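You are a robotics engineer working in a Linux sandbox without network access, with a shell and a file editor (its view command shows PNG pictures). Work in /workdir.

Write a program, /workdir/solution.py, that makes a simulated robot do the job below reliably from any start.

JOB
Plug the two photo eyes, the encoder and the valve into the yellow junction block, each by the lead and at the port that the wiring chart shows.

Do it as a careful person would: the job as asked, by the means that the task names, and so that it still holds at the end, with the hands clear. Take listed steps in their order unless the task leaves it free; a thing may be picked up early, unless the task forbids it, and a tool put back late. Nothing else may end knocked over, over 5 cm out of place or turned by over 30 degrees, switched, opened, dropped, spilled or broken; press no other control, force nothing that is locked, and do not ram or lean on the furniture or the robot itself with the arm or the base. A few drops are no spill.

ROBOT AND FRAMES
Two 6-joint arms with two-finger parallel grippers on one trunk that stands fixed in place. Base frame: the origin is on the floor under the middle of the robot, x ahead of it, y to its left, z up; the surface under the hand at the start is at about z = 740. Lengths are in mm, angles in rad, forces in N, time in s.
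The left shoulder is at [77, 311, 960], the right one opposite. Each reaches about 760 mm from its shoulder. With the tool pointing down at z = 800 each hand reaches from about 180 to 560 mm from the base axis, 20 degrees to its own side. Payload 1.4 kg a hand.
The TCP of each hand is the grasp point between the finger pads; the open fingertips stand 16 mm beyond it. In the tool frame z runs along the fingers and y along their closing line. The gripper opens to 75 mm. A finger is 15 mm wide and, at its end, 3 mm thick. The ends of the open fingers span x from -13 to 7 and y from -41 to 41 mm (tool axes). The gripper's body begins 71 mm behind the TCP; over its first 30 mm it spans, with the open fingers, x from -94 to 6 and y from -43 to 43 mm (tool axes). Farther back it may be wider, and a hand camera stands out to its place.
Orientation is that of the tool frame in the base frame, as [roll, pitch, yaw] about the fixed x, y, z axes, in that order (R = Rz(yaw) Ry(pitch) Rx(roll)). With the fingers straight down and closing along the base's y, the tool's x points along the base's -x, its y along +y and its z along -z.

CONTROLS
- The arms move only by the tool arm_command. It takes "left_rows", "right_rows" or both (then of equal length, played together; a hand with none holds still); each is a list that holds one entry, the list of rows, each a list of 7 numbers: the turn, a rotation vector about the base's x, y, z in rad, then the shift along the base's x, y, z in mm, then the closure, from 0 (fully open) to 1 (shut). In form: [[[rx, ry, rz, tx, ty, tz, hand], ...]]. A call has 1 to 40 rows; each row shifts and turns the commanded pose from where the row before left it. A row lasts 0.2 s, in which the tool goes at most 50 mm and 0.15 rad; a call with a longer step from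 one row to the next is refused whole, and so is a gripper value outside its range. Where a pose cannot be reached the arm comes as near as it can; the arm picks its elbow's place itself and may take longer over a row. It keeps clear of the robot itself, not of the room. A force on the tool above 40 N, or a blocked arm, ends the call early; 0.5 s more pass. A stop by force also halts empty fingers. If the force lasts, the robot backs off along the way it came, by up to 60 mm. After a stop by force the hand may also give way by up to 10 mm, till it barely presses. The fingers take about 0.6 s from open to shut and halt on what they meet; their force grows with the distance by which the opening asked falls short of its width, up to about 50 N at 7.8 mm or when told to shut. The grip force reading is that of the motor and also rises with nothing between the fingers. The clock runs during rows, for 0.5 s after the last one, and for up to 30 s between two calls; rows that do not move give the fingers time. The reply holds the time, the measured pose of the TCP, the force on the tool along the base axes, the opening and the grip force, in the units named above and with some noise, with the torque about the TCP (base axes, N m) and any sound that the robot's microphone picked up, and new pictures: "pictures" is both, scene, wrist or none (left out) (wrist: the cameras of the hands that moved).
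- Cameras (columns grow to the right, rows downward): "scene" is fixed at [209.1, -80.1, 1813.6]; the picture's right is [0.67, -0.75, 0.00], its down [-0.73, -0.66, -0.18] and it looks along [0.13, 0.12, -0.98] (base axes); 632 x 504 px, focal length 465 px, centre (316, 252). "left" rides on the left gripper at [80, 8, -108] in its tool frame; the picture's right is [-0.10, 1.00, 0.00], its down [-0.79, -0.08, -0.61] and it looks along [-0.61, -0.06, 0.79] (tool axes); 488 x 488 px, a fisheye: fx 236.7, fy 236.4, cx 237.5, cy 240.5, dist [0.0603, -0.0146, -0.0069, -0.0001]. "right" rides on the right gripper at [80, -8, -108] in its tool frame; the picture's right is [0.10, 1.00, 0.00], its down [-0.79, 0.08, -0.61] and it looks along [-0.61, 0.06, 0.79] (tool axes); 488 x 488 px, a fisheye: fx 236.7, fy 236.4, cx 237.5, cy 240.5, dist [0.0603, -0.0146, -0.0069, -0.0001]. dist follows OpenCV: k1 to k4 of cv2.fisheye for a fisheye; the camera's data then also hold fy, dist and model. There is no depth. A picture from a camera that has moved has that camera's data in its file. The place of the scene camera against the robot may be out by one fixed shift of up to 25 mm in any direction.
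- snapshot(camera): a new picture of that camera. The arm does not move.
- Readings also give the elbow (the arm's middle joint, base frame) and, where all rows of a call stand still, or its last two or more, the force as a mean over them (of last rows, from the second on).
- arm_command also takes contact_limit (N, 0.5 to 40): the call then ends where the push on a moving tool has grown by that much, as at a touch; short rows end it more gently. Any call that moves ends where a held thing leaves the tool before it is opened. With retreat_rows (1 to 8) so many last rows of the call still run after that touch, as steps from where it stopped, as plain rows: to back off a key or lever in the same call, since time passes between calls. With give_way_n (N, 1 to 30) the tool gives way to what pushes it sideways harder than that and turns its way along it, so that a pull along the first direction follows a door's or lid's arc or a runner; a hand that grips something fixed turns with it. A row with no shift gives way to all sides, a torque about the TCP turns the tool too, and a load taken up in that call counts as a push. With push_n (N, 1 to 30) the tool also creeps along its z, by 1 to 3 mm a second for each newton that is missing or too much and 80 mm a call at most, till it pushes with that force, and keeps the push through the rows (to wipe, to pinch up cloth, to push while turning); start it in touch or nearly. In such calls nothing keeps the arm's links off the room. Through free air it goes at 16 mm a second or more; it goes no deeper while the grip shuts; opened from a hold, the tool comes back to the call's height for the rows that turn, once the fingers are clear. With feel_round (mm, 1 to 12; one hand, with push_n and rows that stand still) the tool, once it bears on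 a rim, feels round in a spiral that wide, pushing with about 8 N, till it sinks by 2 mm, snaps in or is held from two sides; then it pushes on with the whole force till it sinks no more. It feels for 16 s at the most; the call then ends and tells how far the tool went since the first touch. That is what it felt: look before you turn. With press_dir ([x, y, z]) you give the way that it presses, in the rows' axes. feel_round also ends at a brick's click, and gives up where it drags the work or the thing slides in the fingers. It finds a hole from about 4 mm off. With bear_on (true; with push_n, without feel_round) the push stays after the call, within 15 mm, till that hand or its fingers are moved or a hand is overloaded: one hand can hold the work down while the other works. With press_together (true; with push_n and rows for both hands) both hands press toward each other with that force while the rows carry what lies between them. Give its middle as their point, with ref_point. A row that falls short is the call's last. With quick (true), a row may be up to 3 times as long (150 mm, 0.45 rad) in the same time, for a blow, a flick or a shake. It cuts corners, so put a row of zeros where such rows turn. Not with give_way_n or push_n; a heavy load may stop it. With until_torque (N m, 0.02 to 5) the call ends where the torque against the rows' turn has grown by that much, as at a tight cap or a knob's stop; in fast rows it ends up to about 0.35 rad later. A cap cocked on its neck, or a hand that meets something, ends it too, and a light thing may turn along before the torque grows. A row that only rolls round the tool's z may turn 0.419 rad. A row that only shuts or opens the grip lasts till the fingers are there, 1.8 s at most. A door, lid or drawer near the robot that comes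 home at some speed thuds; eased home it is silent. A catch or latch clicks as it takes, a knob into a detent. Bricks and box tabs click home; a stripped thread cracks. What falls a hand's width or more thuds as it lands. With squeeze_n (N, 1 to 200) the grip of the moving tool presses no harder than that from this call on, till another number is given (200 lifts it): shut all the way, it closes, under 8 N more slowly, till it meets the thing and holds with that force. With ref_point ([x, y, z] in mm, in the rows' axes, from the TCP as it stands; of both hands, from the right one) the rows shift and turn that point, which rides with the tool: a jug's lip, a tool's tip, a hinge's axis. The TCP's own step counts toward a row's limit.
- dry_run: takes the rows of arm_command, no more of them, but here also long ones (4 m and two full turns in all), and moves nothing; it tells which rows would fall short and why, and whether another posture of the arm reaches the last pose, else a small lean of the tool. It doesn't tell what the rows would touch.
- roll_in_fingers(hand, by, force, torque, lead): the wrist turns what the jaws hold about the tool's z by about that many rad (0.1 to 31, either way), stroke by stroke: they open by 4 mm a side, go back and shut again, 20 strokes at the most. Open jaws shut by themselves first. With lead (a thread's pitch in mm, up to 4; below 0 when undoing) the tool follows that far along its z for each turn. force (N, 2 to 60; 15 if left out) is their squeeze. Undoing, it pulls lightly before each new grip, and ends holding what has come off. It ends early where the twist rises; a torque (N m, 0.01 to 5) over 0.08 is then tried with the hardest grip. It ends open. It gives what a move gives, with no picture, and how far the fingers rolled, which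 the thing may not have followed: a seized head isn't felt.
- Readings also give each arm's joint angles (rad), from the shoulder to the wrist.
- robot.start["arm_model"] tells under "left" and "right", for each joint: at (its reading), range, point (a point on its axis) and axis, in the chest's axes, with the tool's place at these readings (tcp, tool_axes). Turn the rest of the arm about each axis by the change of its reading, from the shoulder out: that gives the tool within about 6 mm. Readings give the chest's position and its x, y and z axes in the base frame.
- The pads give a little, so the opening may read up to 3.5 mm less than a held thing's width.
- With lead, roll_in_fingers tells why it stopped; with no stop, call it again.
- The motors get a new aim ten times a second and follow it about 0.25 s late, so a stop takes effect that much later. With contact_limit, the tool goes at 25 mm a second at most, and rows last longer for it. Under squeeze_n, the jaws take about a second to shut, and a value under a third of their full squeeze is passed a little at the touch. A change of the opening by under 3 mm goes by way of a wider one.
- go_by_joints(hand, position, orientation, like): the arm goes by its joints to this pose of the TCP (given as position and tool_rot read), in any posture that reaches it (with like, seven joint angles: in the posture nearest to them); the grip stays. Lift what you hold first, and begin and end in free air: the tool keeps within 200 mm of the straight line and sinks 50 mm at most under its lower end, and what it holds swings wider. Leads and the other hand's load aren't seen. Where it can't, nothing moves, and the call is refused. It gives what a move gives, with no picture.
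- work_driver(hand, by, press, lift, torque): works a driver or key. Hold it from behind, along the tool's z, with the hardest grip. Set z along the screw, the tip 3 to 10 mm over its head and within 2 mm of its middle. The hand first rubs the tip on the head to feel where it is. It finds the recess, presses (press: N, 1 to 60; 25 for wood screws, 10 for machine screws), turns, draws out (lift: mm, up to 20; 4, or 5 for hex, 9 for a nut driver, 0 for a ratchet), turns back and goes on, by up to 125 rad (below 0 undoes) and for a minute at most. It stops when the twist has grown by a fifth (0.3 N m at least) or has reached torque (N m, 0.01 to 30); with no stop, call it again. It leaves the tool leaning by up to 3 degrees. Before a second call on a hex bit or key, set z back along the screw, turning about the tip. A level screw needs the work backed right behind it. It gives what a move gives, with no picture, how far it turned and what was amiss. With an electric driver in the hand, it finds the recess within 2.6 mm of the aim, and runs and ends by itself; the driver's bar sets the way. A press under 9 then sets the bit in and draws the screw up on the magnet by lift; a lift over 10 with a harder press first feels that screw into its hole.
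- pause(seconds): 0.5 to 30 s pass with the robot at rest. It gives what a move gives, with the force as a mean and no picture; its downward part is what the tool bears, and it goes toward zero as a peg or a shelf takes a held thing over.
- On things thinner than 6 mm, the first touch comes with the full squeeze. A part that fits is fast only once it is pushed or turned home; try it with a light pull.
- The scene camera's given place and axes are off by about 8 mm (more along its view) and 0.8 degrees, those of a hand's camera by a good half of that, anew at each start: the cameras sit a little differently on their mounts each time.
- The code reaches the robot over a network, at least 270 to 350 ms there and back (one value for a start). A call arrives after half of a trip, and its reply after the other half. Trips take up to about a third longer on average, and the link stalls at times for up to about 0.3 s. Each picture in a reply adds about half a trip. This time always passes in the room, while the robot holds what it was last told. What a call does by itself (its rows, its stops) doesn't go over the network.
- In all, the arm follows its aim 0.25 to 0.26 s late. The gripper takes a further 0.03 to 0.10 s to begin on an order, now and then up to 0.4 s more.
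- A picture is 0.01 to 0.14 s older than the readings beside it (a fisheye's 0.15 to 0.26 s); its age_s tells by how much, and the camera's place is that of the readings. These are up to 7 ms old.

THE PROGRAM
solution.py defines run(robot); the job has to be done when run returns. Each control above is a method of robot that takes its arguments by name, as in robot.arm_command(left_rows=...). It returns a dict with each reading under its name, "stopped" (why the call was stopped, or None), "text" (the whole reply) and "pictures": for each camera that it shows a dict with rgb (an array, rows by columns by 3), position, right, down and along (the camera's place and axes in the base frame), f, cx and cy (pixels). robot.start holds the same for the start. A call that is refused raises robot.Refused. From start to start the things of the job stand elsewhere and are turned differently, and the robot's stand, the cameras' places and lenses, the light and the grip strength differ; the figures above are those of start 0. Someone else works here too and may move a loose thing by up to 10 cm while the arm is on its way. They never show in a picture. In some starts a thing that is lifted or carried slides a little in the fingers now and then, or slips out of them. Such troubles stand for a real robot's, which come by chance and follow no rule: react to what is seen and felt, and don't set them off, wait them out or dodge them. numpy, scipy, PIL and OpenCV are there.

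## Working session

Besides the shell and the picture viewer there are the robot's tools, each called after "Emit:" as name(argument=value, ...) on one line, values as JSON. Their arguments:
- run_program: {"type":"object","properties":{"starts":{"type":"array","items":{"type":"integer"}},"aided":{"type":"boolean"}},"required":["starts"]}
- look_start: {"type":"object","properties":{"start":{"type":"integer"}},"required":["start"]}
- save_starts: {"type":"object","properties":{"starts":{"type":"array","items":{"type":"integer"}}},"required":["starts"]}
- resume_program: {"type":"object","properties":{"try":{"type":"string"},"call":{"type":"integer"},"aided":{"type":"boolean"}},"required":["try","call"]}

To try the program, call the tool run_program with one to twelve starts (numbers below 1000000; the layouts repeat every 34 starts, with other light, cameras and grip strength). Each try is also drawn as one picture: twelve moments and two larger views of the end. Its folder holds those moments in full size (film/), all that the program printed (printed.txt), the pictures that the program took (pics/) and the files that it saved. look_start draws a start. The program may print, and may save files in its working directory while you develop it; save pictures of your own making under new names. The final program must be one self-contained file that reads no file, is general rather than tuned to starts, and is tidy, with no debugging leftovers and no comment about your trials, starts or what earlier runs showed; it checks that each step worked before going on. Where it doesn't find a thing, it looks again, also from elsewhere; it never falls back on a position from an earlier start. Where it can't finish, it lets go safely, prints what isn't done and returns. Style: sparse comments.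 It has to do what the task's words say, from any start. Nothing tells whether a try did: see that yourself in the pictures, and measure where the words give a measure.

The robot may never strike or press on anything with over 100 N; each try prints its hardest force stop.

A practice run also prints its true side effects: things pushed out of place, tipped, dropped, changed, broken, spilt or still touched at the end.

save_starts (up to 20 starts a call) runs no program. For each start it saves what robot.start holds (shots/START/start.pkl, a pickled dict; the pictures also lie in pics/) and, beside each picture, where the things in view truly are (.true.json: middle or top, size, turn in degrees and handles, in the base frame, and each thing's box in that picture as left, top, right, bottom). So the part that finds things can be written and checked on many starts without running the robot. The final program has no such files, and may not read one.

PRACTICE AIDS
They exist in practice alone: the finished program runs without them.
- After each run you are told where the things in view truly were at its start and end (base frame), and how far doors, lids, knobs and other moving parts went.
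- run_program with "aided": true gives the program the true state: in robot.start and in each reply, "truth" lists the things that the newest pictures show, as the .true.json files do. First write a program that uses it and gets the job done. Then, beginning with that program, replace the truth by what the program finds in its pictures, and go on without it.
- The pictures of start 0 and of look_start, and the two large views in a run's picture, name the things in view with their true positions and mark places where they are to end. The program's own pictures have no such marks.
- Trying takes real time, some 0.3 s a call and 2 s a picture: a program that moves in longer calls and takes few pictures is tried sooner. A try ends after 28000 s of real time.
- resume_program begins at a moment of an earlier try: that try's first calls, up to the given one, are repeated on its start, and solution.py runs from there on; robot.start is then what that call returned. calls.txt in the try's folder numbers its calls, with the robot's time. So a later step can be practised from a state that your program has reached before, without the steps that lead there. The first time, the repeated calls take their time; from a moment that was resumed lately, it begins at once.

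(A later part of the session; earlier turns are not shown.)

```bash
cd /workdir && cat src/e_see.py src/e_spot.py src/f_kin.py
```

```text
# Outline of a finger as its camera sees it; tool axes, y counted outward from the inner face.
FINGER = np.array([(6, 6.9, -6), (6, 3.1, 15.5), (6, 2.5, 16.2), (6, .9, 16.2), (5, .3, 16.2), (-5.8, .1, 14.1), (-24.7, .7, -6)])


def finger_outline(width):
    points = np.vstack([np.linspace(a, b, 3 + int(norm(b - a) / 2)) for a, b in zip(FINGER, FINGER[1:])]) + Y * width / 2
    along = np.repeat(np.diff(FINGER, axis=0), 3 + (norm(np.diff(FINGER, axis=0)) / 2).astype(int), axis=0)
    return np.vstack([points, points * [1, -1, 1]]), unit(np.vstack([along, along * [-1, 1, -1]]))


def locate_camera(cam, pictures, width):
    """Where the camera sits in the tool frame, from the dark fingers in pictures with different backgrounds."""
    bright = np.max([features(rgb)[..., 0] for rgb in pictures], 0)
    points, along = finger_outline(width)
    tangent = unit(cam.project(points + .1 * along) - cam.project(points))
    outward = tangent[:, ::-1] * [-1, 1]
    grid = np.stack(np.meshgrid(*[np.arange(-9, 10)] * 3), -1).reshape(-1, 3)
    shift = np.zeros(3)
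    for step, reach in ((1.8, 2), (.3, 1), (.1, 1)):
        uv = cam.project(points - (shift + step * grid)[:, None])
        contrast = np.tanh((sample(bright, uv + reach * outward) - sample(bright, uv - reach * outward)) / .5).mean(1)
        shift = shift + step * grid[contrast.argmax()]
    return cam.t + shift, contrast.max()


def hand_mask(cam, width):
    """The pixels that the hand hides from its camera, which is given in the tool frame."""
    finger = np.vstack([FINGER, [(6, 0, -62), (6, 24, -62), (-30, 24, -62), (-60, 0, -62)]]) + Y * width / 2
    body = [(x, y * max(50, width / 2 + 26), z) for x in (-40, 8) for y in (-1, 1) for z in (-60, -100, -190)]
    mask = np.zeros(cam.rgb.shape[:2], np.uint8)
    for part in (finger, finger * [1, -1, 1], body):
        cv2.fillConvexPoly(mask, cv2.convexHull(cam.project(part).round().astype(np.int32)), 1)
    return cv2.dilate(mask, np.ones((3, 3), np.uint8))


def spot_block(cam):
    """Rough x, y, z and turn of the plate, from the nearest yellow patch of the block's size."""
    f = cv2.GaussianBlur(features(cam.rgb), (0, 0), 1)
    count, labels = cv2.connectedComponents(((f[..., 1] < -.55) & (f[..., 2] > .2)).astype(np.uint8))
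    found = []
    for k in range(1, count):
        uv = np.argwhere(labels == k)[:, ::-1]
        if len(uv) < 300 or (cam.ray(uv)[:, 2] > -.2).any():
            continue
        P = cam.at_height(uv, 30) * [1, 1, 0]
        along = np.linalg.eigh(np.cov(P.T))[1][:, 2]
        along *= np.sign(along[1])
        R = np.c_[np.cross(along, Z), along, Z]
        low, high = np.percentile(P @ R, (1, 99), axis=0)
        if 190 < (high - low)[1] < 330 and 35 < (high - low)[0] < 110:
            found.append(np.r_[R @ (low + high) / 2, np.arctan2(-along[0], along[1])])
    return min(found, key=lambda place: place[0], default=None)


def register(cam, solids, doubt):
    """Corrects a camera that is given in the plate's frame, and tells what share of the plate's edges fit."""
    def outline(c):
        return Outline(c, solids, BENCH, c.hidden)

    first = outline(cam)
    if len(first.P) < 150:
        return cam, 0.
    pivot = np.median(first.P, 0)
    spread = doubt * np.array([10, 10, 8, .04, .04, .04])
    if doubt > .3:
        cam = search(cam, first, pivot, spread)
    return refine(cam, outline, pivot, spread)[:2]


def plug_axes(tip, side):
    """Axes of a plug's model: z toward the cable, y toward the given side."""
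    x = unit(np.cross(tip, side))
    return np.stack([x, np.cross(x, tip), -tip], -1)


def plug_corners(plug, cable=0):
    return plug.centre + corners((-9, -9, -27), (9, 9, 27 + cable)) @ plug_axes(plug.tip, Y + .01 * X).T


def fit_outline(cam, colour, guess, side, spread):
    """The plug whose outline fits best near a guess. The spread holds shifts and turns in the plug's axes."""
    solids, spread = plug_model(colour), np.array(spread)
    seen = cam.within(plug_axes(guess.tip, side), guess.centre)
    outline = Outline(seen, solids)
    if len(outline.P) < 30:
        return guess._replace(score=0)
    seen, share, _ = refine(search(seen, outline, np.zeros(3), spread), lambda c: Outline(c, solids), np.zeros(3), spread, (2, 1.5))
    axes = cam.R @ seen.R.T
    return Plug(cam.t - axes @ seen.t, -axes[:, 2], share)


def fit_held(cam, colour, guess):
    """The plug between the fingers, for a camera given in the tool frame."""
    firm = fit_outline(cam, colour, guess, Y, (.5, 1.5, 4, .04, .01, .001))
    if firm.score > .64:
        return firm
    slid = fit_outline(cam, colour, guess, Y, (4, 1.5, 7, .04, .2, .001))
    log('  slid', firm.score, slid.score, (slid.centre - guess.centre) @ plug_axes(guess.tip, Y), np.degrees(np.cross(guess.tip, slid.tip)))  # dev
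    return slid if slid.score > firm.score + .08 else firm


def tone(cam, colour):
    """How much each pixel looks like the given lead or like steel, from 0 to 1; NaN where it is hidden."""
    if colour not in cam.tones:
        light, blue, green = np.moveaxis(features(cv2.GaussianBlur(cam.image, (0, 0), .6)), -1, 0)
        pixels = np.stack(np.meshgrid(*map(np.arange, light.shape[::-1])), -1)
        shown = cam.shows(pixels) & (cam.hidden == 0)
        bench = shown & (blue >= np.percentile(blue[shown], 70))
        blue, green = blue - np.median(blue[bench]) + .42, green - np.median(green[bench]) + .03
        warm = np.clip(-blue / .4 - .5, 0, 1)
        plain = np.clip(2 - np.abs(green) / .1, 0, 1) * (1 - warm)
        grey = np.clip((.38 - blue) / .2, 0, 1)
        if colour == 'black':
            around = cv2.blur(cv2.morphologyEx(cv2.medianBlur(light, 5), cv2.MORPH_CLOSE, np.ones((33, 33))), (21, 21))
            dark = np.minimum(around, np.median(light[bench]) + .25) - light
            value = plain * np.clip(dark / .5 - .3, 0, 1) * np.clip(grey + np.maximum(dark / .4 - 1.4, 0), 0, 1)
        else:
            value = {'steel': plain * grey, 'green': np.clip(green / .45, 0, 1) * (1 - warm), 'purple': np.clip(-green / .42, 0, 1) * (1 - warm),
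                     'orange': np.clip((.2 - blue) / 1.2, 0, 1) * np.clip(1.5 - np.abs(green + .1) / .2, 0, 1)}[colour]
        cam.tones[colour] = np.where(shown, value, np.nan).astype(np.float32)
    return cam.tones[colour]


def patch(along, across):
    return [(s, t) for s in along for t in across]


# Patches of a plug seen from the side (mm along and across it), and which must show more of its colour than which.
PATCHES = [patch((-11, -6, -1, 5.5), (-4.8, -2)), patch((-11, -6, -1, 5.5), (4.8, 2)),
           patch((-11, -5, 1, 6), (-8.3,)), patch((-11, -5, 1, 6), (8.3,)),
           patch((2, 5.5), (-3.5, 0, 3.5)), patch((8.7, 12), (-3.5, 0, 3.5)), patch((18, 23, 29), (0,)),
           patch((-15, -20, -25), (0,)), patch((-16, -21), (-6.5, 6.5))]
CONTRASTS = np.array([(0, 2), (1, 3), (4, 5), (4, 6), (7, 8)])
SPOTS, NUT = np.vstack(PATCHES), np.array(patch((11, 13.5), (-3, 0, 3)))
MEMBERS = np.repeat(np.eye(len(PATCHES), dtype=np.float32), [len(p) for p in PATCHES], axis=0)


def likeness(cams, colour, centres, tips):
    """How well plugs at these centres with these tip directions fit the pictures, up to about 1."""
    total, weights = 0, 0
    for cam in cams:
        across = unit(np.cross(tips, centres - cam.t))
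        uv = cam.project(centres)
        along, across = ((cam.project(centres + 10 * v) - cam.project(centres - 10 * v)) / 20 for v in (tips, across))
        values, steel = (sample(tone(cam, name), uv[:, None] + spots[:, :1] * along[:, None] + spots[:, 1:] * across[:, None]) for name, spots in ((colour, SPOTS), ('steel', NUT)))
        seen = np.isfinite(values) @ MEMBERS
        means = np.nan_to_num(values) @ MEMBERS / (seen + 1e-6)
        known = (seen[:, CONTRASTS] > 0).all(-1)
        contrast = np.where(known, means[:, CONTRASTS[:, 0]] - means[:, CONTRASTS[:, 1]], .3)
        weight = known[:, 2] * known.mean(1) * np.minimum(norm(along), 1.5)
        nut = np.minimum(.55 + np.nan_to_num(steel, nan=.5).mean(1), 1)
        total, weights = total + weight * nut * (contrast.mean(1) + contrast.min(1)) / 2, weights + weight
    return total / np.maximum(weights, .3)


def fit_plug(cams, colour, centre, tip, spread, axes=np.eye(3)):
    """The best fitting plug near a guess. The spread holds three shifts and three turns in the given axes."""
    spread = np.array(spread, float) + 1e-6

    def plugs(x):
        return centre + x[:, :3] @ axes.T, unit(tip + np.cross(x[:, 3:] @ axes.T, tip))

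    def score(x, _):
        return likeness(cams, colour, *plugs(x)) - .004 * ((x / spread) ** 2).sum(1)

    centres, tips = plugs(climb(score, spread, 700)[None])
    return Plug(centres[0], tips[0], likeness(cams, colour, centres, tips)[0])


def scan(cam, colour, places):
    """The plugs that one picture shows lying at any of these places, best first."""
    value = tone(cam, colour)
    known = np.isfinite(value).astype(np.float32)
    size = 237 / np.median(norm(places - cam.t))
    near, wide = (cv2.GaussianBlur(np.nan_to_num(value), (0, 0), s * size) / (cv2.GaussianBlur(known, (0, 0), s * size) + 1e-3) for s in (3, 10))
    bulge = sample((near - wide) * known, cam.project(places))
    places = places[np.argsort(-bulge)[:min(900, (bulge > .12).sum())]]
    tips = heading(np.arange(0, 360, 15.))
    centres, tips = (places[:, None] + 3 * tips).reshape(-1, 3), np.tile(tips, (len(places), 1))
    scores = likeness([cam], colour, centres, tips)
    found = []
    while len(found) < 4 and scores.max(initial=0) > .27:
        k = scores.argmax()
        found.append(Plug(centres[k], tips[k], scores[k]))
        scores[norm(centres - centres[k]) < 30] = 0
    return found


def find_plugs(cams, colour, places):
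    """The plugs of a lead that the pictures agree on, best first; they may lie higher than the places."""
    found = []
    for cam, guess in sorted(((cam, g) for cam in cams for g in scan(cam, colour, places)), key=lambda g: -g[1].score):
        if any(plug.score > .4 and norm(cam.project(plug.centre) - cam.project(guess.centre)) < 8 for plug in found):
            continue
        plug = fit_plug(cams, colour, guess.centre, guess.tip, (3, 3, 1, 0, 0, .15))
        if plug.score < .45 and len(cams) > 1:
            sight = unit(cam.t - guess.centre)
            side = unit(np.cross(sight, Y + .1 * Z))
            raised = fit_plug(cams, colour, guess.centre + 15 * sight, guess.tip, (2, 2, 30, .3, .3, .1), np.c_[side, np.cross(sight, side), sight])
            plug = raised if raised.score > plug.score + .1 else plug
        found.append(plug._replace(score=plug.score - .1 * (abs(plug.centre[0]) < 50)))
    found.sort(key=lambda plug: -plug.score)
    return [plug for k, plug in enumerate(found) if plug.score > .36 and all(norm(plug.centre - o.centre) > 30 for o in found[:k])]


class Chain:
    """Kinematics of one arm."""

    def __init__(self, start, side):
        model = start['arm_model'][side]
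        axes, origin = np.array(start['chest axes'], float), np.array(start['chest position'], float)
        self.real = np.flatnonzero(norm(np.array(model['axis'], float)) > .5)
        self.home = np.array(model['at'])[self.real]
        self.low, self.high = np.array(model['range'])[self.real].T + [[.1], [-.1]]
        self.low[2], self.high[3] = max(self.low[2], .5), min(self.high[3], 1.38)
        self.points = np.array(model['point'])[self.real] @ axes + origin
        self.axes = unit(np.array(model['axis'])[self.real] @ axes)
        self.tcp = np.array(model['tcp']) @ axes + origin
        self.tool = Rotation.from_matrix((np.array(model['tool_axes']) @ axes).T).as_matrix()

    def corrected(self, offsets, R, origin):
        """This chain with offsets added to its joint readings, in the frame that has axes R and this origin."""
        chain = copy.copy(self)
        chain.home, chain.axes, chain.tool = self.home - offsets, self.axes @ R, R.T @ self.tool
        chain.points, chain.tcp = (self.points - origin) @ R, (self.tcp - origin) @ R
        return chain

    def forward(self, q):
        """TCP, tool axes, Jacobian and joint places, for any number of postures."""
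        q = np.asarray(q, float)
        angle = (q - self.home)[..., None, None]
        cross = np.cross(np.eye(3), self.axes[:, None])
        turns = np.eye(3) + np.sin(angle) * cross + (1 - np.cos(angle)) * (cross @ cross)
        R, t = np.broadcast_to(np.eye(3), q.shape[:-1] + (3, 3)), 0
        axes, joints = [], []
        for k, point in enumerate(self.points):
            axes.append(R @ self.axes[k])
            joints.append(R @ point + t)
            R = R @ turns[..., k, :, :]
            t = joints[-1] - R @ point
        p, axes, joints = R @ self.tcp + t, np.stack(axes, -2), np.stack(joints, -2)
        J = np.concatenate([np.cross(axes, p[..., None, :] - joints), axes], -1).swapaxes(-1, -2)
        return p, R @ self.tool, J, joints

    def solve(self, p, R, seed=None, rounds=40, weight=(1, 1, 1, 200, 200, 200), slack=0):
        """Postures for any number of poses, and whether each is within easy reach."""
        q = np.broadcast_to(self.home if seed is None else seed, np.shape(p)[:-1] + (6,))
        low, high = self.low - slack, self.high + slack
        for _ in range(rounds):
            at, axes, J, _ = self.forward(q)
            off = rotvec((R @ axes.swapaxes(-1, -2)).reshape(-1, 3, 3)).reshape(at.shape)
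            error = np.concatenate([p - at, off], -1) * weight
            if norm(error).max(initial=0) < .02:
                break
            Jt = J.swapaxes(-1, -2) * weight
            pull = (Jt @ error[..., None])[..., 0]
            Jt = Jt * np.where(pull > 0, q < high, q > low)[..., None]
            step = np.linalg.solve(Jt @ Jt.swapaxes(-1, -2) + 100 * np.eye(6), Jt @ error[..., None])[..., 0]
            q = np.clip(q + step * np.minimum(1, .4 / (np.abs(step).max(-1, keepdims=True) + 1e-9)), low, high)
        return q, norm(error) < 1

    def nearest(self, p, R, seed):
        """Postures that come as near to the poses as the joints allow. Height counts most, the tool's axes least."""
        return self.solve(p, R, self.solve(p, R, seed)[0], 30, (1, 1, 4, 90, 90, 90), .05)[0]
```

```bash
cd /workdir && cat src/g_arm.py src/h_plan.py
```

```text
STIFFNESS = np.array([250, 250, 300, 11, 11, 11]) * 1e3  # of the joints, N mm / rad
STAND = [((-300, -217, 0), (161, 217, 853))]  # the robot's own, in the base frame


def hand_balls(width):
    """Balls that fill the hand: x, y, z in the tool frame and radius. The first two are the fingertips."""
    finger = [(0, 2, 11, 5), (-2, 3.5, -2, 6), (-16, 3.5, -4, 5), (-2, 7, -22, 8), (-30, 7, -22, 7), (-8, 12, -50, 12), (-48, 12, -50, 12)]
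    fingers = [(x, side * (y + width / 2), z, r) for x, y, z, r in finger for side in (1, -1)]
    body = [(x, y, z, 10) for x in (-84, -44, -4) for y in (-33, 0, 33) for z in (-81, -115, -150)]
    return np.array(fingers + body + [(84, 0, -114, 22), (40, 0, -115, 18), (-44, 0, -190, 45)])


def box_distance(P, boxes):
    """Distance of points from the nearest box (lowest and highest corner); negative within it."""
    low, high = np.swapaxes(boxes, 0, 1)
    beyond = np.maximum(low - P[..., None, :], P[..., None, :] - high)
    return (norm(np.maximum(beyond, 0)) + np.minimum(beyond.max(-1), 0)).min(-1)


def place_balls(p, R, width):
    balls = hand_balls(width)
    return p[..., None, :] + balls[:, :3] @ R.swapaxes(-1, -2), balls[:, 3]


class Arm:
    """One arm. Its poses are in the plate's frame, as far as that is known."""

    def __init__(self, robot, side, origin):
        self.robot, self.side, self.sign = robot, side, 1 if side == 'left' else -1
        self.reply, self.heard, self.short, self.width = robot.start, '', False, 75
        self.chain = Chain(robot.start, side)
        self.true = self.chain.corrected(0, np.eye(3), origin)
        self.eye = Camera(robot.start['pictures'][side]).within(*self.reading[::-1])
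        self.rest = self.chain.solve(np.array([260, 462. * self.sign, 975]), pitched(0, 0))[0]
        self.sightings = []

    def read(self, name):
        return self.reply[f'{self.side}_{name}']

    @property
    def reading(self):
        return np.array(self.read('position')), Rotation.from_euler('xyz', self.read('tool_rot')).as_matrix()

    @property
    def q(self):
        q = np.array(self.read('joint angles'))[self.chain.real]
        (p, R), (at, axes, J, _) = self.reading, self.chain.forward(q)
        weight = np.array([1, 1, 1, 200, 200, 200.])
        return q + np.linalg.lstsq(J * weight[:, None], np.r_[p - at, rotvec(R @ axes.T)] * weight, 1e-2)[0]

    @property
    def pose(self):
        return self.true.forward(self.q)[:2]

    def send(self, steps, **options):
        rows = [[*map(float, step), 1 - self.width / 75] for step in steps]
        for k in range(0, len(rows), 40):
            try:
                self.reply = self.robot.arm_command(**{self.side + '_rows': [rows[k:k + 40]]}, **options)
            except self.robot.Refused as refusal:
                raise Trouble(f'the {self.side} arm refused: {refusal}') from refusal
            count_call(self)  # dev
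            self.heard += ' '.join(line for line in self.reply['text'].splitlines() if line.startswith('heard'))
            log_heard(self)  # dev
            self.short = 'out of reach' in self.reply['text']
            if self.reply['stopped']:
                raise Trouble(f'the {self.side} arm {self.reply["stopped"].split(" (the")[0]}')

    def grip(self, width):
        self.width = width
        self.send(np.zeros((3, 6)))

    def play(self, path, speed=45, start=None):
        """Moves through the postures, counted from the given one or from where the arm stands."""
        path = np.vstack([self.q if start is None else start, *path])
        fine = np.vstack([np.linspace(a, b, 20, endpoint=False) for a, b in zip(path, path[1:])] + [path[-1]])
        p, R = self.chain.forward(fine)[:2]
        cost = np.max([norm(np.diff(p, axis=0)) / speed, norm(rotvec(R[1:] @ R[:-1].swapaxes(1, 2))) / .003 / speed,
                       np.abs(np.diff(fine, axis=0)).max(1) / .13], 0)
        total = np.r_[0, np.cumsum(cost + 1e-9)]
        at = np.linspace(0, total[-1], int(total[-1]) + 2)
        p, R = self.chain.forward(np.stack([np.interp(at, total, joint) for joint in fine.T], -1))[:2]
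        self.send(np.c_[rotvec(R[1:] @ R[:-1].swapaxes(1, 2)), np.diff(p, axis=0)], **({'contact_limit': 25} if speed < 5 else {}))

    def line(self, p, R, speed=20, via=()):
        at, axes = self.pose
        points = np.array([at, *via, p])
        total = np.r_[0, np.cumsum(norm(np.diff(points, axis=0)) + 1e-9)]
        share = np.linspace(0, 1, 2 + int(total[-1] / 25))[1:]
        points = np.stack([np.interp(share * total[-1], total, values) for values in points.T], -1)
        self.play(self.true.nearest(points, turn(share[:, None] * rotvec(R @ axes.T)) @ axes, self.q), speed)

    def shift(self, by, speed=20):
        p, R = self.pose
        self.line(p + by, R, speed)

    def travel(self, goal, room, speed=45):
        """Goes to a posture over whatever stands between."""
        ends = np.array([self.q, goal])
        p, R = self.true.forward(np.linspace(*ends, 25))[:2]
        level = (p[:, 2] + room.lack(*place_balls(p, R, self.width))).max()
        p, R, rise = p[[0, -1]], R[[0, -1]], np.maximum(level - p[[0, -1], 2], 0)
        self.play(self.true.nearest(p + rise[:, None] * Z, R, ends), speed)
        if rise[1] > 0 or self.short:
            self.play([goal], speed)

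    def elbow_room(self, q):
        """How far the hand stays from the robot's stand."""
        centres, radii = place_balls(*self.chain.forward(q)[:2], 0)
        return (box_distance(centres, STAND) - radii).min(-1)

    def loaded(self, q, force):
        """The posture to ask for so that the soft arm stands at q and presses with this force."""
        return q + force @ self.true.forward(q)[2][..., :3, :] / STIFFNESS

    def look(self):
        self.send(np.zeros((1, 6)), pictures='wrist')
        return self.camera()

    def camera(self):
        cam = Camera(self.reply['pictures'][self.side]).at(self.eye.R, self.eye.t)
        cam.hidden = hand_mask(cam, max(self.read('grip_width'), 0))
        p, R = self.pose
        return cam.at(R @ self.eye.R, p + R @ self.eye.t)

    def tool(self, cam):
        """The pose of the tool that carries this camera."""
        R = cam.R @ self.eye.R.T
        return cam.t - R @ self.eye.t, R


def calibrate(arms, guess):
    """Fits the plate's place and turn and the joints' offsets to all sightings of the plate."""
    def chains(x):
        return [arm.chain.corrected(offsets, turn(Z * x[3]), x[:3]) for arm, offsets in zip(arms, x[4:].reshape(2, 6))]

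    def misfit(x):
        parts = [[(x[2] - BENCH_Z) / 2], x[4:] / .03]
        for arm, chain in zip(arms, chains(x)):
            if arm.sightings:
                q, p, R = map(np.array, zip(*arm.sightings))
                at, axes = chain.forward(q)[:2]
                parts += [(at - p).ravel() / 2, rotvec(axes @ R.swapaxes(1, 2)).ravel() / .01]
        return np.concatenate(parts)

    x = least_squares(misfit, guess, loss='soft_l1', f_scale=2, x_scale=np.r_[np.ones(3), np.full(13, .003)], max_nfev=12).x
    for arm, chain in zip(arms, chains(x)):
        arm.true = chain
    return x


PAD = np.array([-2., 0, 9])  # where a held plug's axis crosses the pads
SLANT = 63  # degrees between the fingers and a plug that is to go into a socket
SLANTS = [SLANT, 75, 88, 102, 115]
LENGTH = 518  # of a lead, between the centres of its plugs
SEAT = 15  # height of a seated plug's centre over its socket
Lead = namedtuple('Lead', 'colour device port side')
Rest = namedtuple('Rest', 'centre tip lean')


class Grasp(namedtuple('Grasp', 'arm slant flip lean neck skew cost', defaults=[0, 0, 0])):
    def pose(self, plug):
        return grasp_pose(plug.centre, plug.tip, *self[1:6])


def grasp_pose(centre, tip, slant, flip, lean, neck=0, skew=0):
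    """TCP, tool axes and the way out for holding a lying plug by its body or its neck. The fingers stand at slant
    to the plug, with the camera on the tip's side if flip is 1. The hand leans about the plug's axis and is
    skewed about the vertical, so that shutting it turns the plug."""
    slant, flip, lean, neck, skew = (np.asarray(v)[..., None] for v in (np.radians(slant), flip, np.radians(lean), neck, np.radians(skew)))
    hold = centre - np.where(neck, 27, 4.5) * tip
    tip = tip * np.cos(skew) + np.cross(Z, tip) * np.sin(skew)
    side = unit(np.cross(Z, tip))
    down = np.cross(side, tip) * np.cos(lean) + side * np.sin(lean)
    x, z = np.sin(slant) * flip * tip - np.cos(slant) * down, np.cos(slant) * flip * tip + np.sin(slant) * down
    R = np.stack([x, np.cross(z, x), z], -1)
    reach = (((FINGER - PAD) @ R.swapaxes(-1, -2)) * down[..., None, :]).sum(-1).max(-1, keepdims=True)
    depth = (6.7 - np.where(neck, 4.5, 8) * np.abs(np.sin(lean))) / np.cos(lean)
    return hold - R @ PAD + (depth - reach) * down, R, unit(R @ unit([82, 0, -117]) - down)


def combine(*values):
    return [grid.ravel() for grid in np.meshgrid(*values, indexing='ij')]


class Room:
    """What the hands must keep clear of."""

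    def __init__(self):
        self.leads, self.seated = [], {}

    @property
    def solids(self):
        return PLATE + [part for name, colour in self.seated.items() for part in plug_model(colour, SOCKETS[name] + SEAT * Z)[2:]]

    def stalks(self):
        """Each seated plug with the stiff part of its cable, as a box."""
        return [(SOCKETS[name] - [9, 9, 0], SOCKETS[name] + [9, 9, 60]) for name in self.seated]

    def fixtures(self):
        return [(part.lo, part.hi) for part in PLATE if part.mat != MATS.index('hole') and part.hi[2] - part.lo[2] > 5] + self.stalks() + [((-64, -359, 0), (64, 359, 10))]

    def arches(self):
        """The boxes within which cables arch from their seated plugs."""
        boxes = []
        for lead in self.leads:
            ys = [SOCKETS[name][1] for name in (lead.device, lead.port) if name in self.seated]
            if len(ys) == 2:
                boxes.append(((0, min(ys) - 25, -200), (210, max(ys) + 25, 210)))
            elif ys:
                ys.append(ys[0] + 150 * lead.side)
                boxes.append(((0, min(ys) - 10, -200), (65, max(ys) + 10, 145)))
        return boxes

    def lack(self, centres, radii):
        """By how much these balls would have to rise to pass over all that stands below them."""
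        low, high = np.swapaxes(self.fixtures() + self.arches(), 0, 1)
        beside = np.maximum(low - centres[..., None, :], centres[..., None, :] - high)[..., :2].max(-1)
        ground = np.where(beside < radii[:, None] + 15, high[:, 2], 10).max(-1)
        return (ground + 35 + radii - centres[..., 2]).max(-1)

    def clearance(self, p, R, width):
        centres, radii = place_balls(p, R, width)
        gaps = box_distance(centres, self.fixtures()) - radii
        gaps[..., 6:] = np.minimum(gaps, centres[..., 2] - radii)[..., 6:]
        gaps[..., :14] += 9
        return gaps.min(-1)

    def tangle(self, p, R):
        """How deep the hand reaches into the arches."""
        if not self.arches():
            return 0
        centres, radii = place_balls(p, R, 22)
        return np.maximum(radii - box_distance(centres, self.arches()), 0).max(-1)


def stance(room, arm, name):
    """The pose in which an arm holds a plug over a socket; None if that is out of its reach."""
    azimuths = np.arange(-75, 76, 5.)
    R = np.array([pitched(azimuth, SLANT) for azimuth in azimuths])
    p = SOCKETS[name] + (SEAT + 4.5) * Z - R @ PAD
    (low, ok), (high, fine) = (arm.true.solve(p + rise * Z, R) for rise in (0, 50))
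    pressing = arm.loaded(low, -24 * Z)
    postures = np.array([low, high, pressing])
    margin = np.minimum(postures - arm.true.low, arm.true.high - postures).min((0, 2))
    cost = np.abs(azimuths) / 3 + 100 * np.maximum(.25 - margin, 0) + 3 * np.maximum(12 - room.clearance(p, R, 24), 0)
    cost += 2 * np.maximum(15 - arm.elbow_room(pressing), 0)
    cost[~(ok & fine)] = np.inf
    k = cost.argmin()
    log('stance', name, arm.side, azimuths[k], cost[k])  # dev
    return (p[k] + 50 * Z, R[k]) if cost[k] < 35 else None


def grasp_costs(room, arm, centre, tip, slant, flip, lean, neck=0, skew=0):
    p, R, out = grasp_pose(centre, tip, slant, flip, lean, neck, skew)
    cost = np.where(neck, 35 + np.abs(lean) / 2, np.abs(lean) + 4 * np.maximum(np.abs(lean) - 22, 0)) + np.abs(skew) / 2
    cost = cost + 4 * np.maximum(14 - room.clearance(p, R, 22), 0) + room.tangle(p, R)
    go = np.flatnonzero(cost < 250)
    q, ok = arm.true.solve(p[go], R[go], rounds=25)
    go, q = go[ok], q[ok]
    ok = arm.true.solve(p[go] + 40 * out[go], R[go], q, 8)[1] & (arm.elbow_room(q) > 10)
    margin = np.minimum((q - arm.true.low) * [1, 1, .5, 1, 1, 1], arm.true.high - q).min(1)
    extra = np.full(len(cost), np.inf)
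    extra[go[ok]] = 100 * np.maximum(.1 - margin[ok], 0)
    return cost + extra


def best_grasps(room, arms, plug, slants, flips, necks, skews):
    """The grasps of a plug, each with its best lean, best first."""
    found, leans = [], np.arange(-60, 61, 5.)
    slant, flip, neck, skew, lean = combine(slants, flips, necks, skews, leans)
    for arm in arms:
        cost = grasp_costs(room, arm, plug.centre, plug.tip, slant, flip, lean, neck, skew) + np.abs(slant - 80) / 10 * (1 + 2 * neck)
        best = cost.reshape(-1, len(leans)).argmin(1) + np.arange(0, len(cost), len(leans))
        found += [Grasp(arm, slant[k], flip[k], lean[k], neck[k], skew[k], cost[k]) for k in best if np.isfinite(cost[k])]
    return sorted(found, key=lambda grasp: grasp.cost)


def clutter(cams, colours, centres, tips):
    """What share of the bench around each lying plug these leads cover."""
    spots = np.array(patch(range(-50, 31, 8), range(-18, 19, 2)))
    P = centres[:, None] + spots[:, :1] * tips[:, None] + spots[:, 1:] * np.cross(Z, tips)[:, None]
    P[..., 2] = 2
    values = np.array([np.max([sample(tone(cam, colour), cam.project(P)) for colour in colours], 0) for cam in cams])
    return (np.nan_to_num(np.fmin.reduce(values)) > .3).mean(1)


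def resting_places(plug, cams, colours, anchor):
    """Places on the bench where the plug could be laid: centres, tips and costs."""
    x, y, bearing = combine([90, 105, 120, 140, 165], np.arange(-500, 501, 40), np.arange(45, 121, 15.))
    centres = np.tile(np.c_[x, y, np.full(len(x), 7.)], (2, 1))
    tips = heading(np.r_[bearing, -bearing])
    tail = (plug.centre - 300 * plug.tip if anchor is None else anchor) * [1, 1, 0]
    swing, twist = (np.degrees(np.arccos(np.clip((tips * way).sum(1), -1, 1))) for way in (unit(centres - tail), plug.tip))
    span = norm(centres - tail)
    cost = swing / 5 + twist / 10 + norm(centres - plug.centre) / 25 + 200 * clutter(cams, colours, centres, tips)
    cost += np.maximum(250 - span, 0) / 5 + np.maximum(span - (320 if anchor is None else 380), 0) / 4
    return centres, tips, cost


def cheapest(options):
    cost, grasp, rest = min(options, key=lambda option: option[0], default=(np.inf, None, None))
    log('plan', cost, grasp and grasp.arm.side, grasp and np.array(grasp[1:]), rest and np.r_[rest.centre[:2], np.degrees(np.arctan2(rest.tip[1], rest.tip[0])), rest.lean])  # dev
    if not np.isfinite(cost):
        raise Trouble('the plug is out of reach')
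    return grasp, rest


def carries(room, arms, plug, rests, costs, bias):
    """Ways to take a plug and lay it down at one of the rests, whose costs depend on the grasp."""
    for grasp in best_grasps(room, arms, plug, SLANTS, [1, -1], [0, 1], [0])[:16]:
        totals = costs(grasp)
        best = np.argsort(totals)[:60]
        centres, tips, leans = (values[best] for values in rests)
        totals = totals[best] + grasp_costs(room, grasp.arm, centres, tips, grasp.slant, grasp.flip, leans) / 2
        k = totals.argmin()
        yield totals[k] / 2 + grasp.cost * .7 + 5 + bias(grasp), grasp, Rest(centres[k], tips[k], leans[k])


def plan_slide(room, arms, plug, end, bias):
    """A grasp of the plug, and how to set it down at the end of its lane."""
    bearing, leans = combine([85, 95, 105, 115], np.arange(-40, 41, 10))
    rests = Rest(np.tile(end, (len(leans), 1)), heading(bearing * np.sign(end[1])), leans)
    return cheapest(carries(room, arms, plug, rests, lambda _: np.abs(bearing - 92), bias))


def sweep(leading, trailing, start, side):
    """A way for a lead's leading plug that lifts the cable off the bench, draws the trailing plug straight to the
    start of its lane, and lays the cable down along the lane."""
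    way, bend = unit((leading - trailing) * [1, 1, 0]), start - 50 * side * Y
    pull = np.clip(np.degrees(np.arctan2(trailing[0] - bend[0], max((bend - trailing)[1] * side, 100))), -15, 45)
    pivots = np.repeat([leading - LENGTH * way, bend], [4, 6], axis=0) * [1, 1, 0]
    bearings = np.r_[np.linspace(np.degrees(np.arcsin(-way[0])), pull, 4), np.linspace(pull, 0, 3), np.zeros(3)]
    rises = np.radians([12, 25, 38, 52, 52, 52, 50, 38, 25, 12])[:, None]
    return pivots + (LENGTH - 15) * (np.cos(rises) * heading(side * (90 + bearings)) + np.sin(rises) * Z)


def plan_pick(room, arms, inserting, plug, resting, bias):
    """A grasp of the plug and, unless it will do for the socket, where to set the plug down."""
    def costs(grasp):
        return place + (ready[grasp.arm] if turns_in_hand(grasp, inserting) else np.min([again, *(v + 30 for v in ready.values())], 0) + 30)

    options = [(grasp.cost + bias(grasp), grasp, None) for grasp in best_grasps(room, inserting, plug, [SLANT], [1], [0], [-20, -10, 0, 10, 20])]
    if min([option[0] for option in options], default=np.inf) > 25:
        centres, tips, place = resting()
        k, leans = combine(np.argsort(place)[:120], np.arange(-20, 21, 10))
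        centres, tips, place = centres[k], tips[k], place[k]
        ready = {arm: 1.5 * grasp_costs(room, arm, centres, tips, SLANT, 1, leans) for arm in inserting}
        again = np.min([grasp_costs(room, arm, centres, tips, 100, 1, leans) for arm in inserting], 0) + 45
        options += carries(room, arms, plug, Rest(centres, tips, leans), costs, bias)
    return cheapest(options)


def turns_in_hand(grasp, inserting):
    """Whether a plug fetched with this grasp can go on to its socket without being let go."""
    return grasp.arm in inserting and grasp.flip > 0 and not grasp.neck
```

```bash
cd /workdir && cat src/j_job.py
```

```text
WIRING = [Lead('black', 'valve', 'D', -1), Lead('orange', 'near eye', 'C', 1), Lead('purple', 'encoder', 'F', -1), Lead('green', 'far eye', 'A', 1)]
LANE_START, LANE_GAP = (100, 38), 38  # where the trailing plug of a lead is laid, and how far behind each that lies there
LANE_ENDS = (80, 558), (125, 558)  # for the leading plugs of the inner and the outer lead on either side
COLOURS = ('green', 'orange', 'purple', 'black')
PUSHES = ((6, 10), (8, 14), (9, 18), (10, 22))  # mm past the socket's rim, N


def places(x, y, step):
    """Where the centre of a lying plug could be within these ranges."""
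    x, y = combine(np.arange(*x, step), np.arange(*y, step))
    return np.c_[x, y, 7 + 10 * ((np.abs(x) < 64) & (np.abs(y) < 359))]


class Job:
    def __init__(self, robot):
        self.robot, self.room, self.rng = robot, Room(), np.random.default_rng(0)
        self.fit = np.r_[430, 0, BENCH_Z, np.zeros(13)]
        self.arms = [Arm(robot, side, self.fit[:3]) for side in ('left', 'right')]
        self.misses, self.fumbles, self.taken = [], [], None

    def park(self, arm):
        if np.abs(arm.q - arm.rest).max() > .15:
            arm.travel(arm.rest, self.room)

    def move(self, arm, q, speed=45):
        self.park(self.arms[arm is self.arms[0]])
        arm.travel(q, self.room, speed)

    def aim(self, arm, eye, azimuth=0, pitch=10):
        """Brings an arm's camera to a place, pitched further up where need be."""
        R = np.array([pitched(azimuth, pitch + more) for more in range(0, 40, 5)])
        q, ok = arm.true.solve(np.array(eye) - R @ arm.eye.t, R)
        self.move(arm, q[ok.argmax()])

    def locate(self, arm, cam, doubt, keep=True):
        """The camera as the plate in its picture places it, or None. Improves the arms' calibration."""
        placed, share = register(cam, self.room.solids, doubt)
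        log('  reg', share, placed.t - cam.t, np.degrees(rotvec(placed.R @ cam.R.T)))  # dev
        dump('reg', arm, placed, share=share, seated=dict(self.room.seated))  # dev
        if share < .4:
            return None
        if keep:
            arm.sightings.append((arm.q, *arm.tool(placed)))
            self.fit = calibrate(self.arms, self.fit)
        return placed

    def find_plate(self):
        for arm in self.arms:
            pictures = [arm.eye.rgb]
            for x, y in ((330, 200), (380, 60), (260, 330), (260, 100)):
                self.aim(arm, (np.array([x, y * arm.sign, 1080]) - self.fit[:3]) @ turn(Z * self.fit[3]))
                pictures.append(arm.look().rgb)
                mount, contrast = locate_camera(arm.eye, pictures, arm.read('grip_width'))
                log('mount', mount, contrast)  # dev
                if contrast < .35:
                    continue
                arm.eye = arm.eye.at(arm.eye.R, mount)
                place = spot_block(arm.camera())
                if place is not None:
                    cam = arm.camera().within(turn(Z * place[3]), place[:3])
                    if not self.arms[0].sightings:
                        self.fit[:4] += np.r_[turn(Z * self.fit[3]) @ place[:3], place[3]]
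                        self.fit = calibrate(self.arms, self.fit)
                    if self.locate(arm, cam, 1.3):
                        break
            else:
                raise Trouble(f'the {arm.side} hand does not find the junction block')
            arm.width = 10
            for eye, azimuth in (((0, 250, 280), -70), ((0, 60, 280), 70)):
                self.aim(arm, np.array(eye) * [1, arm.sign, 1], azimuth * arm.sign, 0)
                self.locate(arm, arm.look(), 1.3)
            log('fit', self.fit[:3], np.degrees(self.fit[3:]))  # dev

    def masked(self, cam, colour):
        shapes = [corners(*stalk) for stalk in self.room.stalks()]
        return cam.without(shapes + FITTINGS if colour == 'black' else shapes)

    def view(self, x, y):
        """A picture of the bench from above that place."""
        arm = self.arms[0 if y > 0 else 1]
        arm.width = 10
        height = max([330] + [top[2] + 180 for _, top in self.room.arches()])
        self.aim(arm, (min(x, x + 440 - self.fit[0]), y, height))
        cam = self.locate(arm, arm.look(), .6, len(arm.sightings) < 5) or arm.camera()
        dump('view', arm, cam, seated=dict(self.room.seated))  # dev
        self.viewer = arm  # dev
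        return cam

    def loose(self, cams, colour):
        plugs = find_plugs([self.masked(cam, colour) for cam in cams], colour, places((-150, 400), (-620, 620), 3))
        log('search', colour, *[(p.centre, p.tip, round(p.score, 2)) for p in plugs], truths(self, self.viewer, colour))  # dev
        dump('search', self.viewer, cams[-1], colour=colour, plugs=plugs, seated=dict(self.room.seated))  # dev
        return [plug for plug in plugs if all(norm(plug.centre - miss) > 20 for miss in self.misses)]

    def search(self, colour, near, reach):
        """A loose plug of this lead within reach of that y, and the views that show it."""
        side, y = np.sign(near), np.clip(abs(near), 90, 370)
        cams = [self.view(-70, side * (y + 80))]
        for x, y, least in ((-70, y - 80, .55), (-10, y, .5), (-70, 480 - y, .48), (-70, -120, .45), (-70, -350, .42)):
            cams.append(self.view(x, side * y))
            for plug in self.loose(cams, colour):
                if plug.score > least and abs(plug.centre[1] - near) < reach:
                    return plug, [self.masked(cam, 'black') for cam in cams]
        self.misses = []
        raise Trouble(f'no loose {colour} plug is to be seen')

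    def survey(self, leads):
        """Where the plugs of these leads lie, first the one that is further to the device's side."""
        cams, ends = [self.view(-70, y) for y in (-380, -150, 150, 380)], {}
        for lead in leads:
            plugs = [plug for plug in self.loose(cams, lead.colour) if plug.score > .45] or [Plug(np.array([200, LENGTH / 2, 7]), Y, 0)]
            first = plugs[0].centre
            second = next((plug.centre for plug in plugs if norm(plug.centre - first) > 200), first - LENGTH * np.sign(plugs[0].tip[1]) * Y)
            ends[lead] = sorted((first, second), key=lambda centre: -centre[1] * lead.side)
        return ends

    def hover(self, grasp, colour, plug):
        """Looks at a plug from close by and returns where it lies."""
        arm = grasp.arm
        p, R, out = grasp.pose(plug)
        arm.width = 18 if grasp.neck else 30
        self.move(arm, arm.true.solve(p + 90 * out, R, arm.true.solve(p, R)[0])[0])
        self.locate(arm, arm.look(), .5)
        cam = self.masked(arm.camera(), colour)
        plugs = find_plugs([cam], colour, places(*(plug.centre[:2, None] + [-120, 120]), 2))
        log('hover', *[(p.centre, p.tip, round(p.score, 2)) for p in plugs])  # dev
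        dump('hover', arm, cam, colour=colour, plugs=plugs)  # dev
        plugs = [seen for seen in plugs if seen.score > (.42 if same(seen, plug) else .6)]
        if not plugs:
            self.misses.append(plug.centre)
            raise Trouble(f'the {colour} plug is not where it seemed')
        return min(plugs, key=lambda seen: norm(seen.centre - plug.centre) / 200 - seen.score)

    def follow(self, grasp, colour, plug):
        """Where the plug lies now, seen between the fingertips."""
        arm = grasp.arm
        cam = self.masked(arm.look(), colour)
        plug = fit_plug([cam], colour, plug.centre, plug.tip, (3.5, 3.5, 0, 0, 0, .12))
        log(' near', plug.centre, plug.tip, plug.score, (arm.pose[0] - grasp.pose(plug)[0]) @ arm.pose[1], arm.read('force'))  # dev
        dump('near', arm, cam, colour=colour, plugs=[plug])  # dev
        if plug.score < .33:
            raise Trouble(f'lost sight of the {colour} plug')
        return plug

    def pick(self, grasp, colour, plug, heights=(40, 14, 10)):
        """Takes a lying plug and returns how it sits in the tool frame."""
        for height in heights:
            p, R, out = grasp.pose(plug)
            grasp.arm.line(p + height * out, R, 20 if height > 20 else 4.5)
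            plug = self.follow(grasp, colour, plug)
        grasp.arm.grip(14 if grasp.neck else 21 + abs(grasp.skew) / 4)
        return self.clasp(grasp, colour, plug)

    def clasp(self, grasp, colour, plug):
        arm = grasp.arm
        p, R, out = grasp.pose(plug)
        arm.line(p - 2 * out, R, 3)
        log(' down', (arm.pose[0] - p) @ R, (arm.pose[0] - p)[2], arm.read('force'))  # dev
        q = arm.q
        pressed = arm.loaded(q, -3 * Z * (norm(arm.read('force')) < 15))
        arm.play([pressed], 5, q)
        arm.grip(0)
        at, axes = arm.pose
        log(' shut', (at - p) @ R, (at - p)[2], np.degrees(rotvec(axes @ R.T)) @ R, arm.read('grip_width'), arm.read('force'))  # dev
        dump('shut', arm, arm.look()); log('  ', truths(self, arm, colour, plug.centre))  # dev
        arm.play([q], 5, pressed)
        if not (grasp.neck or 10 < arm.read('grip_width') < 14.5):
            raise Trouble(f'the fingers missed the {colour} plug')
        tip = unit(plug.tip @ axes * [1, 0, 1])
        held = Plug((plug.centre - p) @ R * [1, 0, 1] + 1.8 * grasp.flip * np.cross(tip, Y), tip, 1)
        self.taken = at, axes
        arm.line(at + 35 * Z, axes, 10)
        return self.in_hand(arm, arm.look(), colour, held)

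    def in_hand(self, arm, cam, colour, held):
        p, R = arm.tool(cam)
        cam = cam.within(R, p)
        seen = fit_held(cam, colour, held)
        log('  held', seen.centre, seen.tip, seen.score, arm.read('grip_width'))  # dev
        dump('held', arm, cam, colour=colour, plugs=[seen], prior=held)  # dev
        if seen.score < .33:
            raise Trouble(f'the {colour} plug has slipped')
        return seen

    def lower(self, arm, p, R):
        """Carries what the hand holds to the bench."""
        arm.travel(arm.true.solve(p + 40 * Z, R, arm.true.solve(p, R)[0])[0], self.room, 30)
        arm.line(p + 10 * Z, R)
        self.taken = None
        arm.line(p - Z, R, 3)

    def set_down(self, grasp, held, rest, via=()):
        p, R, _ = grasp._replace(lean=rest.lean, skew=0).pose(rest)
        p[2] = max(p[2], (rest.centre - R @ held.centre)[2])
        if len(via):
            grasp.arm.line(p + 55 * Z, R, 15, via + p - rest.centre)
        self.lower(grasp.arm, p, R)

    def regrasp(self, grasp, colour, held, rest):
        """Swings the hand to the slant for the socket while its half open fingers fence the plug in."""
        arm = grasp.arm
        arm.grip(17)
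        p, R = arm.pose
        laid = Plug((p + R @ held.centre) * [1, 1, 0] + 7 * Z, unit(R @ held.tip * [1, 1, 0]), 1)
        p, R, _ = grasp_pose(laid.centre, laid.tip, np.linspace(grasp.slant, SLANT, 7), 1, np.full(7, rest.lean))
        arm.play(arm.true.nearest(p + 3 * Z, R, arm.q), 25)
        cam = self.masked(arm.look(), colour)
        plugs = find_plugs([cam], colour, places(*(laid.centre[:2, None] + [-45, 45]), 2))
        log('caged', laid.centre, *[(p.centre, p.tip, round(p.score, 2)) for p in plugs])  # dev
        dump('near', arm, cam, colour=colour, plugs=plugs)  # dev
        if not plugs or plugs[0].tip @ laid.tip < .7:
            raise Trouble(f'the {colour} plug has sprung away')
        grasp = Grasp(arm, SLANT, 1, rest.lean, 0, np.clip(np.degrees(np.cross(plugs[0].tip, laid.tip)[2]), -25, 25))
        if norm((grasp.pose(plugs[0])[0] - arm.pose[0])[:2]) < 4:
            return self.clasp(grasp, colour, plugs[0])
        arm.grip(28)
        return self.pick(grasp, colour, plugs[0], (25, 14, 10))

    def let_go(self, arm):
        arm.grip(24)
        arm.shift(50 * unit(Z - arm.pose[1][:, 2]))

    def sight(self, arm, colour, held, doubt, keep):
        """The tool's true pose and the plug in its fingers, seen over the plate."""
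        cam = arm.look()
        seen = self.in_hand(arm, cam, colour, held)
        if seen.tip @ held.tip < .985 or norm(seen.centre - held.centre) > 9:
            raise Trouble(f'the {colour} plug has slid in the fingers')
        p, R = arm.pose
        cam = cam.without([p + plug_corners(seen, 30) @ R.T])
        placed = self.locate(arm, cam, doubt, keep) or self.locate(arm, cam, 1, False)
        if placed is None:
            raise Trouble('the plate is not recognised from close by')
        return (*arm.tool(placed), seen)

    def align(self, arm, colour, held, target, gaps):
        """Brings the pin's end upright over the target. Returns its height over it."""
        for k in range(len(gaps) + 4):
            p, R, seen = self.sight(arm, colour, held, *((.5, True) if k == 0 and len(gaps) > 2 else (.25, False)))
            pin = seen.centre + 24 * seen.tip
            error = p + R @ pin - target
            log(' align', error, R @ seen.tip, truths(self, arm, colour, target))  # dev
            if k >= len(gaps) and norm(error[:2]) < (.7, 1, 1.5, 2.5)[k - len(gaps)] and 0 < error[2] < 6:
                return error[2]
            axes = turn(np.cross(R @ seen.tip, -Z) * (k < len(gaps) - 1)) @ R
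            at, now = arm.pose
            goal = target + gaps[min(k, len(gaps) - 1)] * Z - axes @ pin
            arm.line(at + now @ R.T @ (goal - p), now @ R.T @ axes, 8)
        raise Trouble('the plug does not come to stand over its socket')

    def push(self, arm, colour, held, socket, gap):
        """Pushes the plug down from that height. True if it is then fast in the socket."""
        def press(depth, force):
            nonlocal asked
            q = arm.loaded(arm.true.solve(p - (gap + depth) * Z, R, start)[0], -force * Z)
            arm.play([q], 6, asked)
            asked = asked if arm.short else q

        def offset():
            at, axes, seen = self.sight(arm, colour, held, .9, False)
            log(' push', at + axes @ seen.centre - socket, axes @ seen.tip, arm.pose[0] - p, arm.read('force'), arm.heard, truths(self, arm, colour, socket))  # dev
            return at + axes @ seen.centre - socket

        start = asked = arm.q
        p, R = arm.pose
        arm.heard = ''
        try:
            for step in ((.5, 0), (2, 3), (4, 6)):
                press(*step)
            if offset()[2] > 22.8:
                return False
            for step in PUSHES:
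                if 'snap' not in arm.heard:
                    press(*step)
            seat = offset() - SEAT * Z
            return 'snap' in arm.heard and abs(seat[2]) < 2.5 and norm(seat) < 12
        finally:
            if not arm.reply['stopped']:
                arm.play([arm.q], 10, asked)

    def is_seated(self, cam, colour, name):
        socket = SOCKETS[name]
        seen = fit_outline(cam, colour, Plug(socket + SEAT * Z, -Z, 1), np.cross(Z, socket - cam.t), (.5, 1, 4, .06, .02, .001))
        log('seated', name, seen.centre - socket, seen.score)  # dev
        dump('seated', self.arms[0] if DEV['pic'].get('left', (0,))[0] > DEV['pic'].get('right', (0,))[0] else self.arms[1], cam, colour=colour, plugs=[seen], name=name)  # dev
        return seen.score > .4 and abs(seen.centre[2] - socket[2] - SEAT) < 3

    def insert(self, arm, colour, held, name, pose):
        socket = SOCKETS[name]
        self.move(arm, arm.true.solve(*pose)[0], 30)
        ahead = unit(arm.pose[1][:, 2] * [1, 1, 0])
        for k, probe in enumerate((0, -2.5, 2.5, -5, 5)):
            gap = self.align(arm, colour, held, socket + probe * ahead, (5, 3) if k else (16, 8, 3))
            if self.push(arm, colour, held, socket, gap):
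                self.room.seated[name], self.taken = colour, None
                arm.grip(24)
                arm.shift(-45 * arm.pose[1][:, 2], 10)
                return
            arm.shift(8 * Z, 5)
        raise Trouble(f'the {colour} plug does not go into {name}')

    def recover(self):
        """Lays a held plug back where it was taken, and raises the hands."""
        for arm in self.arms:
            if arm.width == 0 and self.taken:
                with suppress(Trouble):
                    arm.shift(25 * Z, 10)
                with suppress(Trouble):
                    self.lower(arm, *self.taken)
            if arm.pose[0][2] < 150 or arm.width == 0:
                for _ in range(3):
                    with suppress(Trouble):
                        arm.shift(3 * Z)
                        self.let_go(arm)
                        break
        self.taken = None

    @contextmanager
    def guarded(self):
        try:
            yield
        except Trouble as trouble:
            say(trouble)  # dev
            self.recover()

    def attempts(self, count):
        """Yields for each try a bias on the planner's costs: more chance, and less of the grasps that have failed."""
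        self.misses, self.fumbles = [], []
        for k in range(count):
            yield lambda grasp: self.rng.uniform(0, 8 * k) + 35 * self.fumbles.count(grasp.neck)

    def take(self, colour, plug, plan):
        """Picks a plug up. Returns where it lay, the grasp, how it sits in it and where to set it down, if anywhere."""
        for _ in range(3):
            grasp, rest = plan(plug)
            plug, before = self.hover(grasp, colour, plug), plug
            if same(plug, before):
                break
        try:
            return plug, grasp, self.pick(grasp, colour, plug), rest
        except Trouble:
            self.fumbles.append(grasp.neck)
            raise

    def slide_out(self, lead, leading, trailing, waiting):
        """Draws a lead lengthwise to its device's side, so that its trailing plug comes to lie before the block."""
        start = np.array([LANE_START[0] + waiting * LANE_GAP, LANE_START[1] * lead.side, 7.])
        end = np.array([*LANE_ENDS[is_outer(lead, self.room.leads)], 7.]) * [1, lead.side, 1]
        for bias in self.attempts(4):
            with self.guarded():
                plug, _ = self.search(lead.colour, leading[1], 240)
                plug, grasp, held, rest = self.take(lead.colour, plug, lambda at: plan_slide(self.room, self.arms, at, end, bias))
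                self.set_down(grasp, held, rest, sweep(plug.centre, trailing, start, lead.side))
                self.let_go(grasp.arm)
                say(lead.colour, 'slid out')  # dev
                return

    def connect(self, lead, name, y):
        """Brings a plug of a lead into the named socket; of two loose ones, that near this y."""
        colour, others = lead.colour, set(COLOURS) - {lead.colour}
        stances = {arm: pose for arm in self.arms if (pose := stance(self.room, arm, name))}
        anchor = next((SOCKETS[other] for other, seated in self.room.seated.items() if seated == colour), None)
        for bias in self.attempts(5 if stances else 0):
            with self.guarded():
                plug, cams = self.search(colour, y, 240 if anchor is None else np.inf)
                _, grasp, held, rest = self.take(colour, plug, lambda at: plan_pick(self.room, self.arms, list(stances), at, lambda: resting_places(at, cams, others, anchor), bias))
                if rest:
                    y = rest.centre[1]
                    self.set_down(grasp, held, rest)
                    if not turns_in_hand(grasp, stances):
                        self.let_go(grasp.arm)
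                        say(colour, 'fetched')  # dev
                        continue
                    held = self.regrasp(grasp, colour, held, rest)
                self.insert(grasp.arm, colour, held, name, stances[grasp.arm])
                say(colour, name, 'in')  # dev
                return

    def wire_block(self):
        """Lays the leads out from front to back, so that none is drawn across another, and plugs each into the block
        as soon as its cable would not arch over a port that is still to be served."""
        laid, tries = [], Counter()
        while leads := [lead for lead in self.room.leads if lead.port not in self.room.seated and tries[lead] < 5]:
            ends = self.survey(leads)
            laid = [lead for lead in leads if lead.device in self.room.seated or tries[lead] > 2 or lead in laid and ends[lead][0][1] * lead.side > 440]
            lead = next((lead for lead in laid if not is_outer(lead, leads)), None)
            if lead:
                self.connect(lead, lead.port, ends[lead][1][1])
                laid.remove(lead)
            else:
                lead = min((lead for lead in leads if lead not in laid), key=lambda lead: depth(*ends[lead]))
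                self.slide_out(lead, *ends[lead], len(laid))
                laid.append(lead)
            tries[lead] += 1

    def wire_devices(self):
        for lead in sorted(self.room.leads, key=lambda lead: is_outer(lead, self.room.leads)):
            if lead.device not in self.room.seated:
                self.connect(lead, lead.device, 440 * lead.side)

    def inspect(self):
        """Looks at each plug in its socket, and forgets those that are no longer there."""
        for name, colour in list(self.room.seated.items()):
            y = SOCKETS[name][1]
            arm = self.arms[0 if y > 0 else 1]
            for aside in (20, -50, 80):
                self.aim(arm, (-150, y + aside * arm.sign, 240), 0, 35)
                cam = self.locate(arm, arm.look(), .6, False)
                if cam and self.is_seated(cam, colour, name):
                    break
            else:
                say(name, 'is empty')  # dev
                del self.room.seated[name]

    def undone(self):
        return [f'the {lead.colour} lead is not plugged into {name}' for lead in self.room.leads for name in (lead.device, lead.port) if name not in self.room.seated]


def is_outer(lead, leads):
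    return any(other.side == lead.side and abs(SOCKETS[other.device][1]) < abs(SOCKETS[lead.device][1]) for other in leads)


def depth(one, other):
    """How far back a lead with these ends lies at the middle of the plate."""
    return np.interp(0, *np.array(sorted([one[1::-1].tolist(), other[1::-1].tolist()])).T)


def same(plug, other):
    return norm(plug.centre - other.centre) < 20 and plug.tip @ other.tip > .95


def run(robot):
    job = Job(robot)
    job.find_plate()
    for arm in job.arms:  # dev
        for eye, pitch in (((-30, 40, 260), 45), ((-90, 150, 330), 40)):  # dev
            job.aim(arm, np.array(eye) * [1, arm.sign, 1], 0, pitch)  # dev
            dump('chart', arm, arm.look())  # dev
    job.room.leads = WIRING
    for _ in range(2):
        for step in (job.wire_block, job.wire_devices, job.inspect):
            with job.guarded():
                step()
        if not job.undone():
            break
    for arm in job.arms:
        with job.guarded():
            job.park(arm)
    for line in job.undone():
        print('Not done:', line)
```

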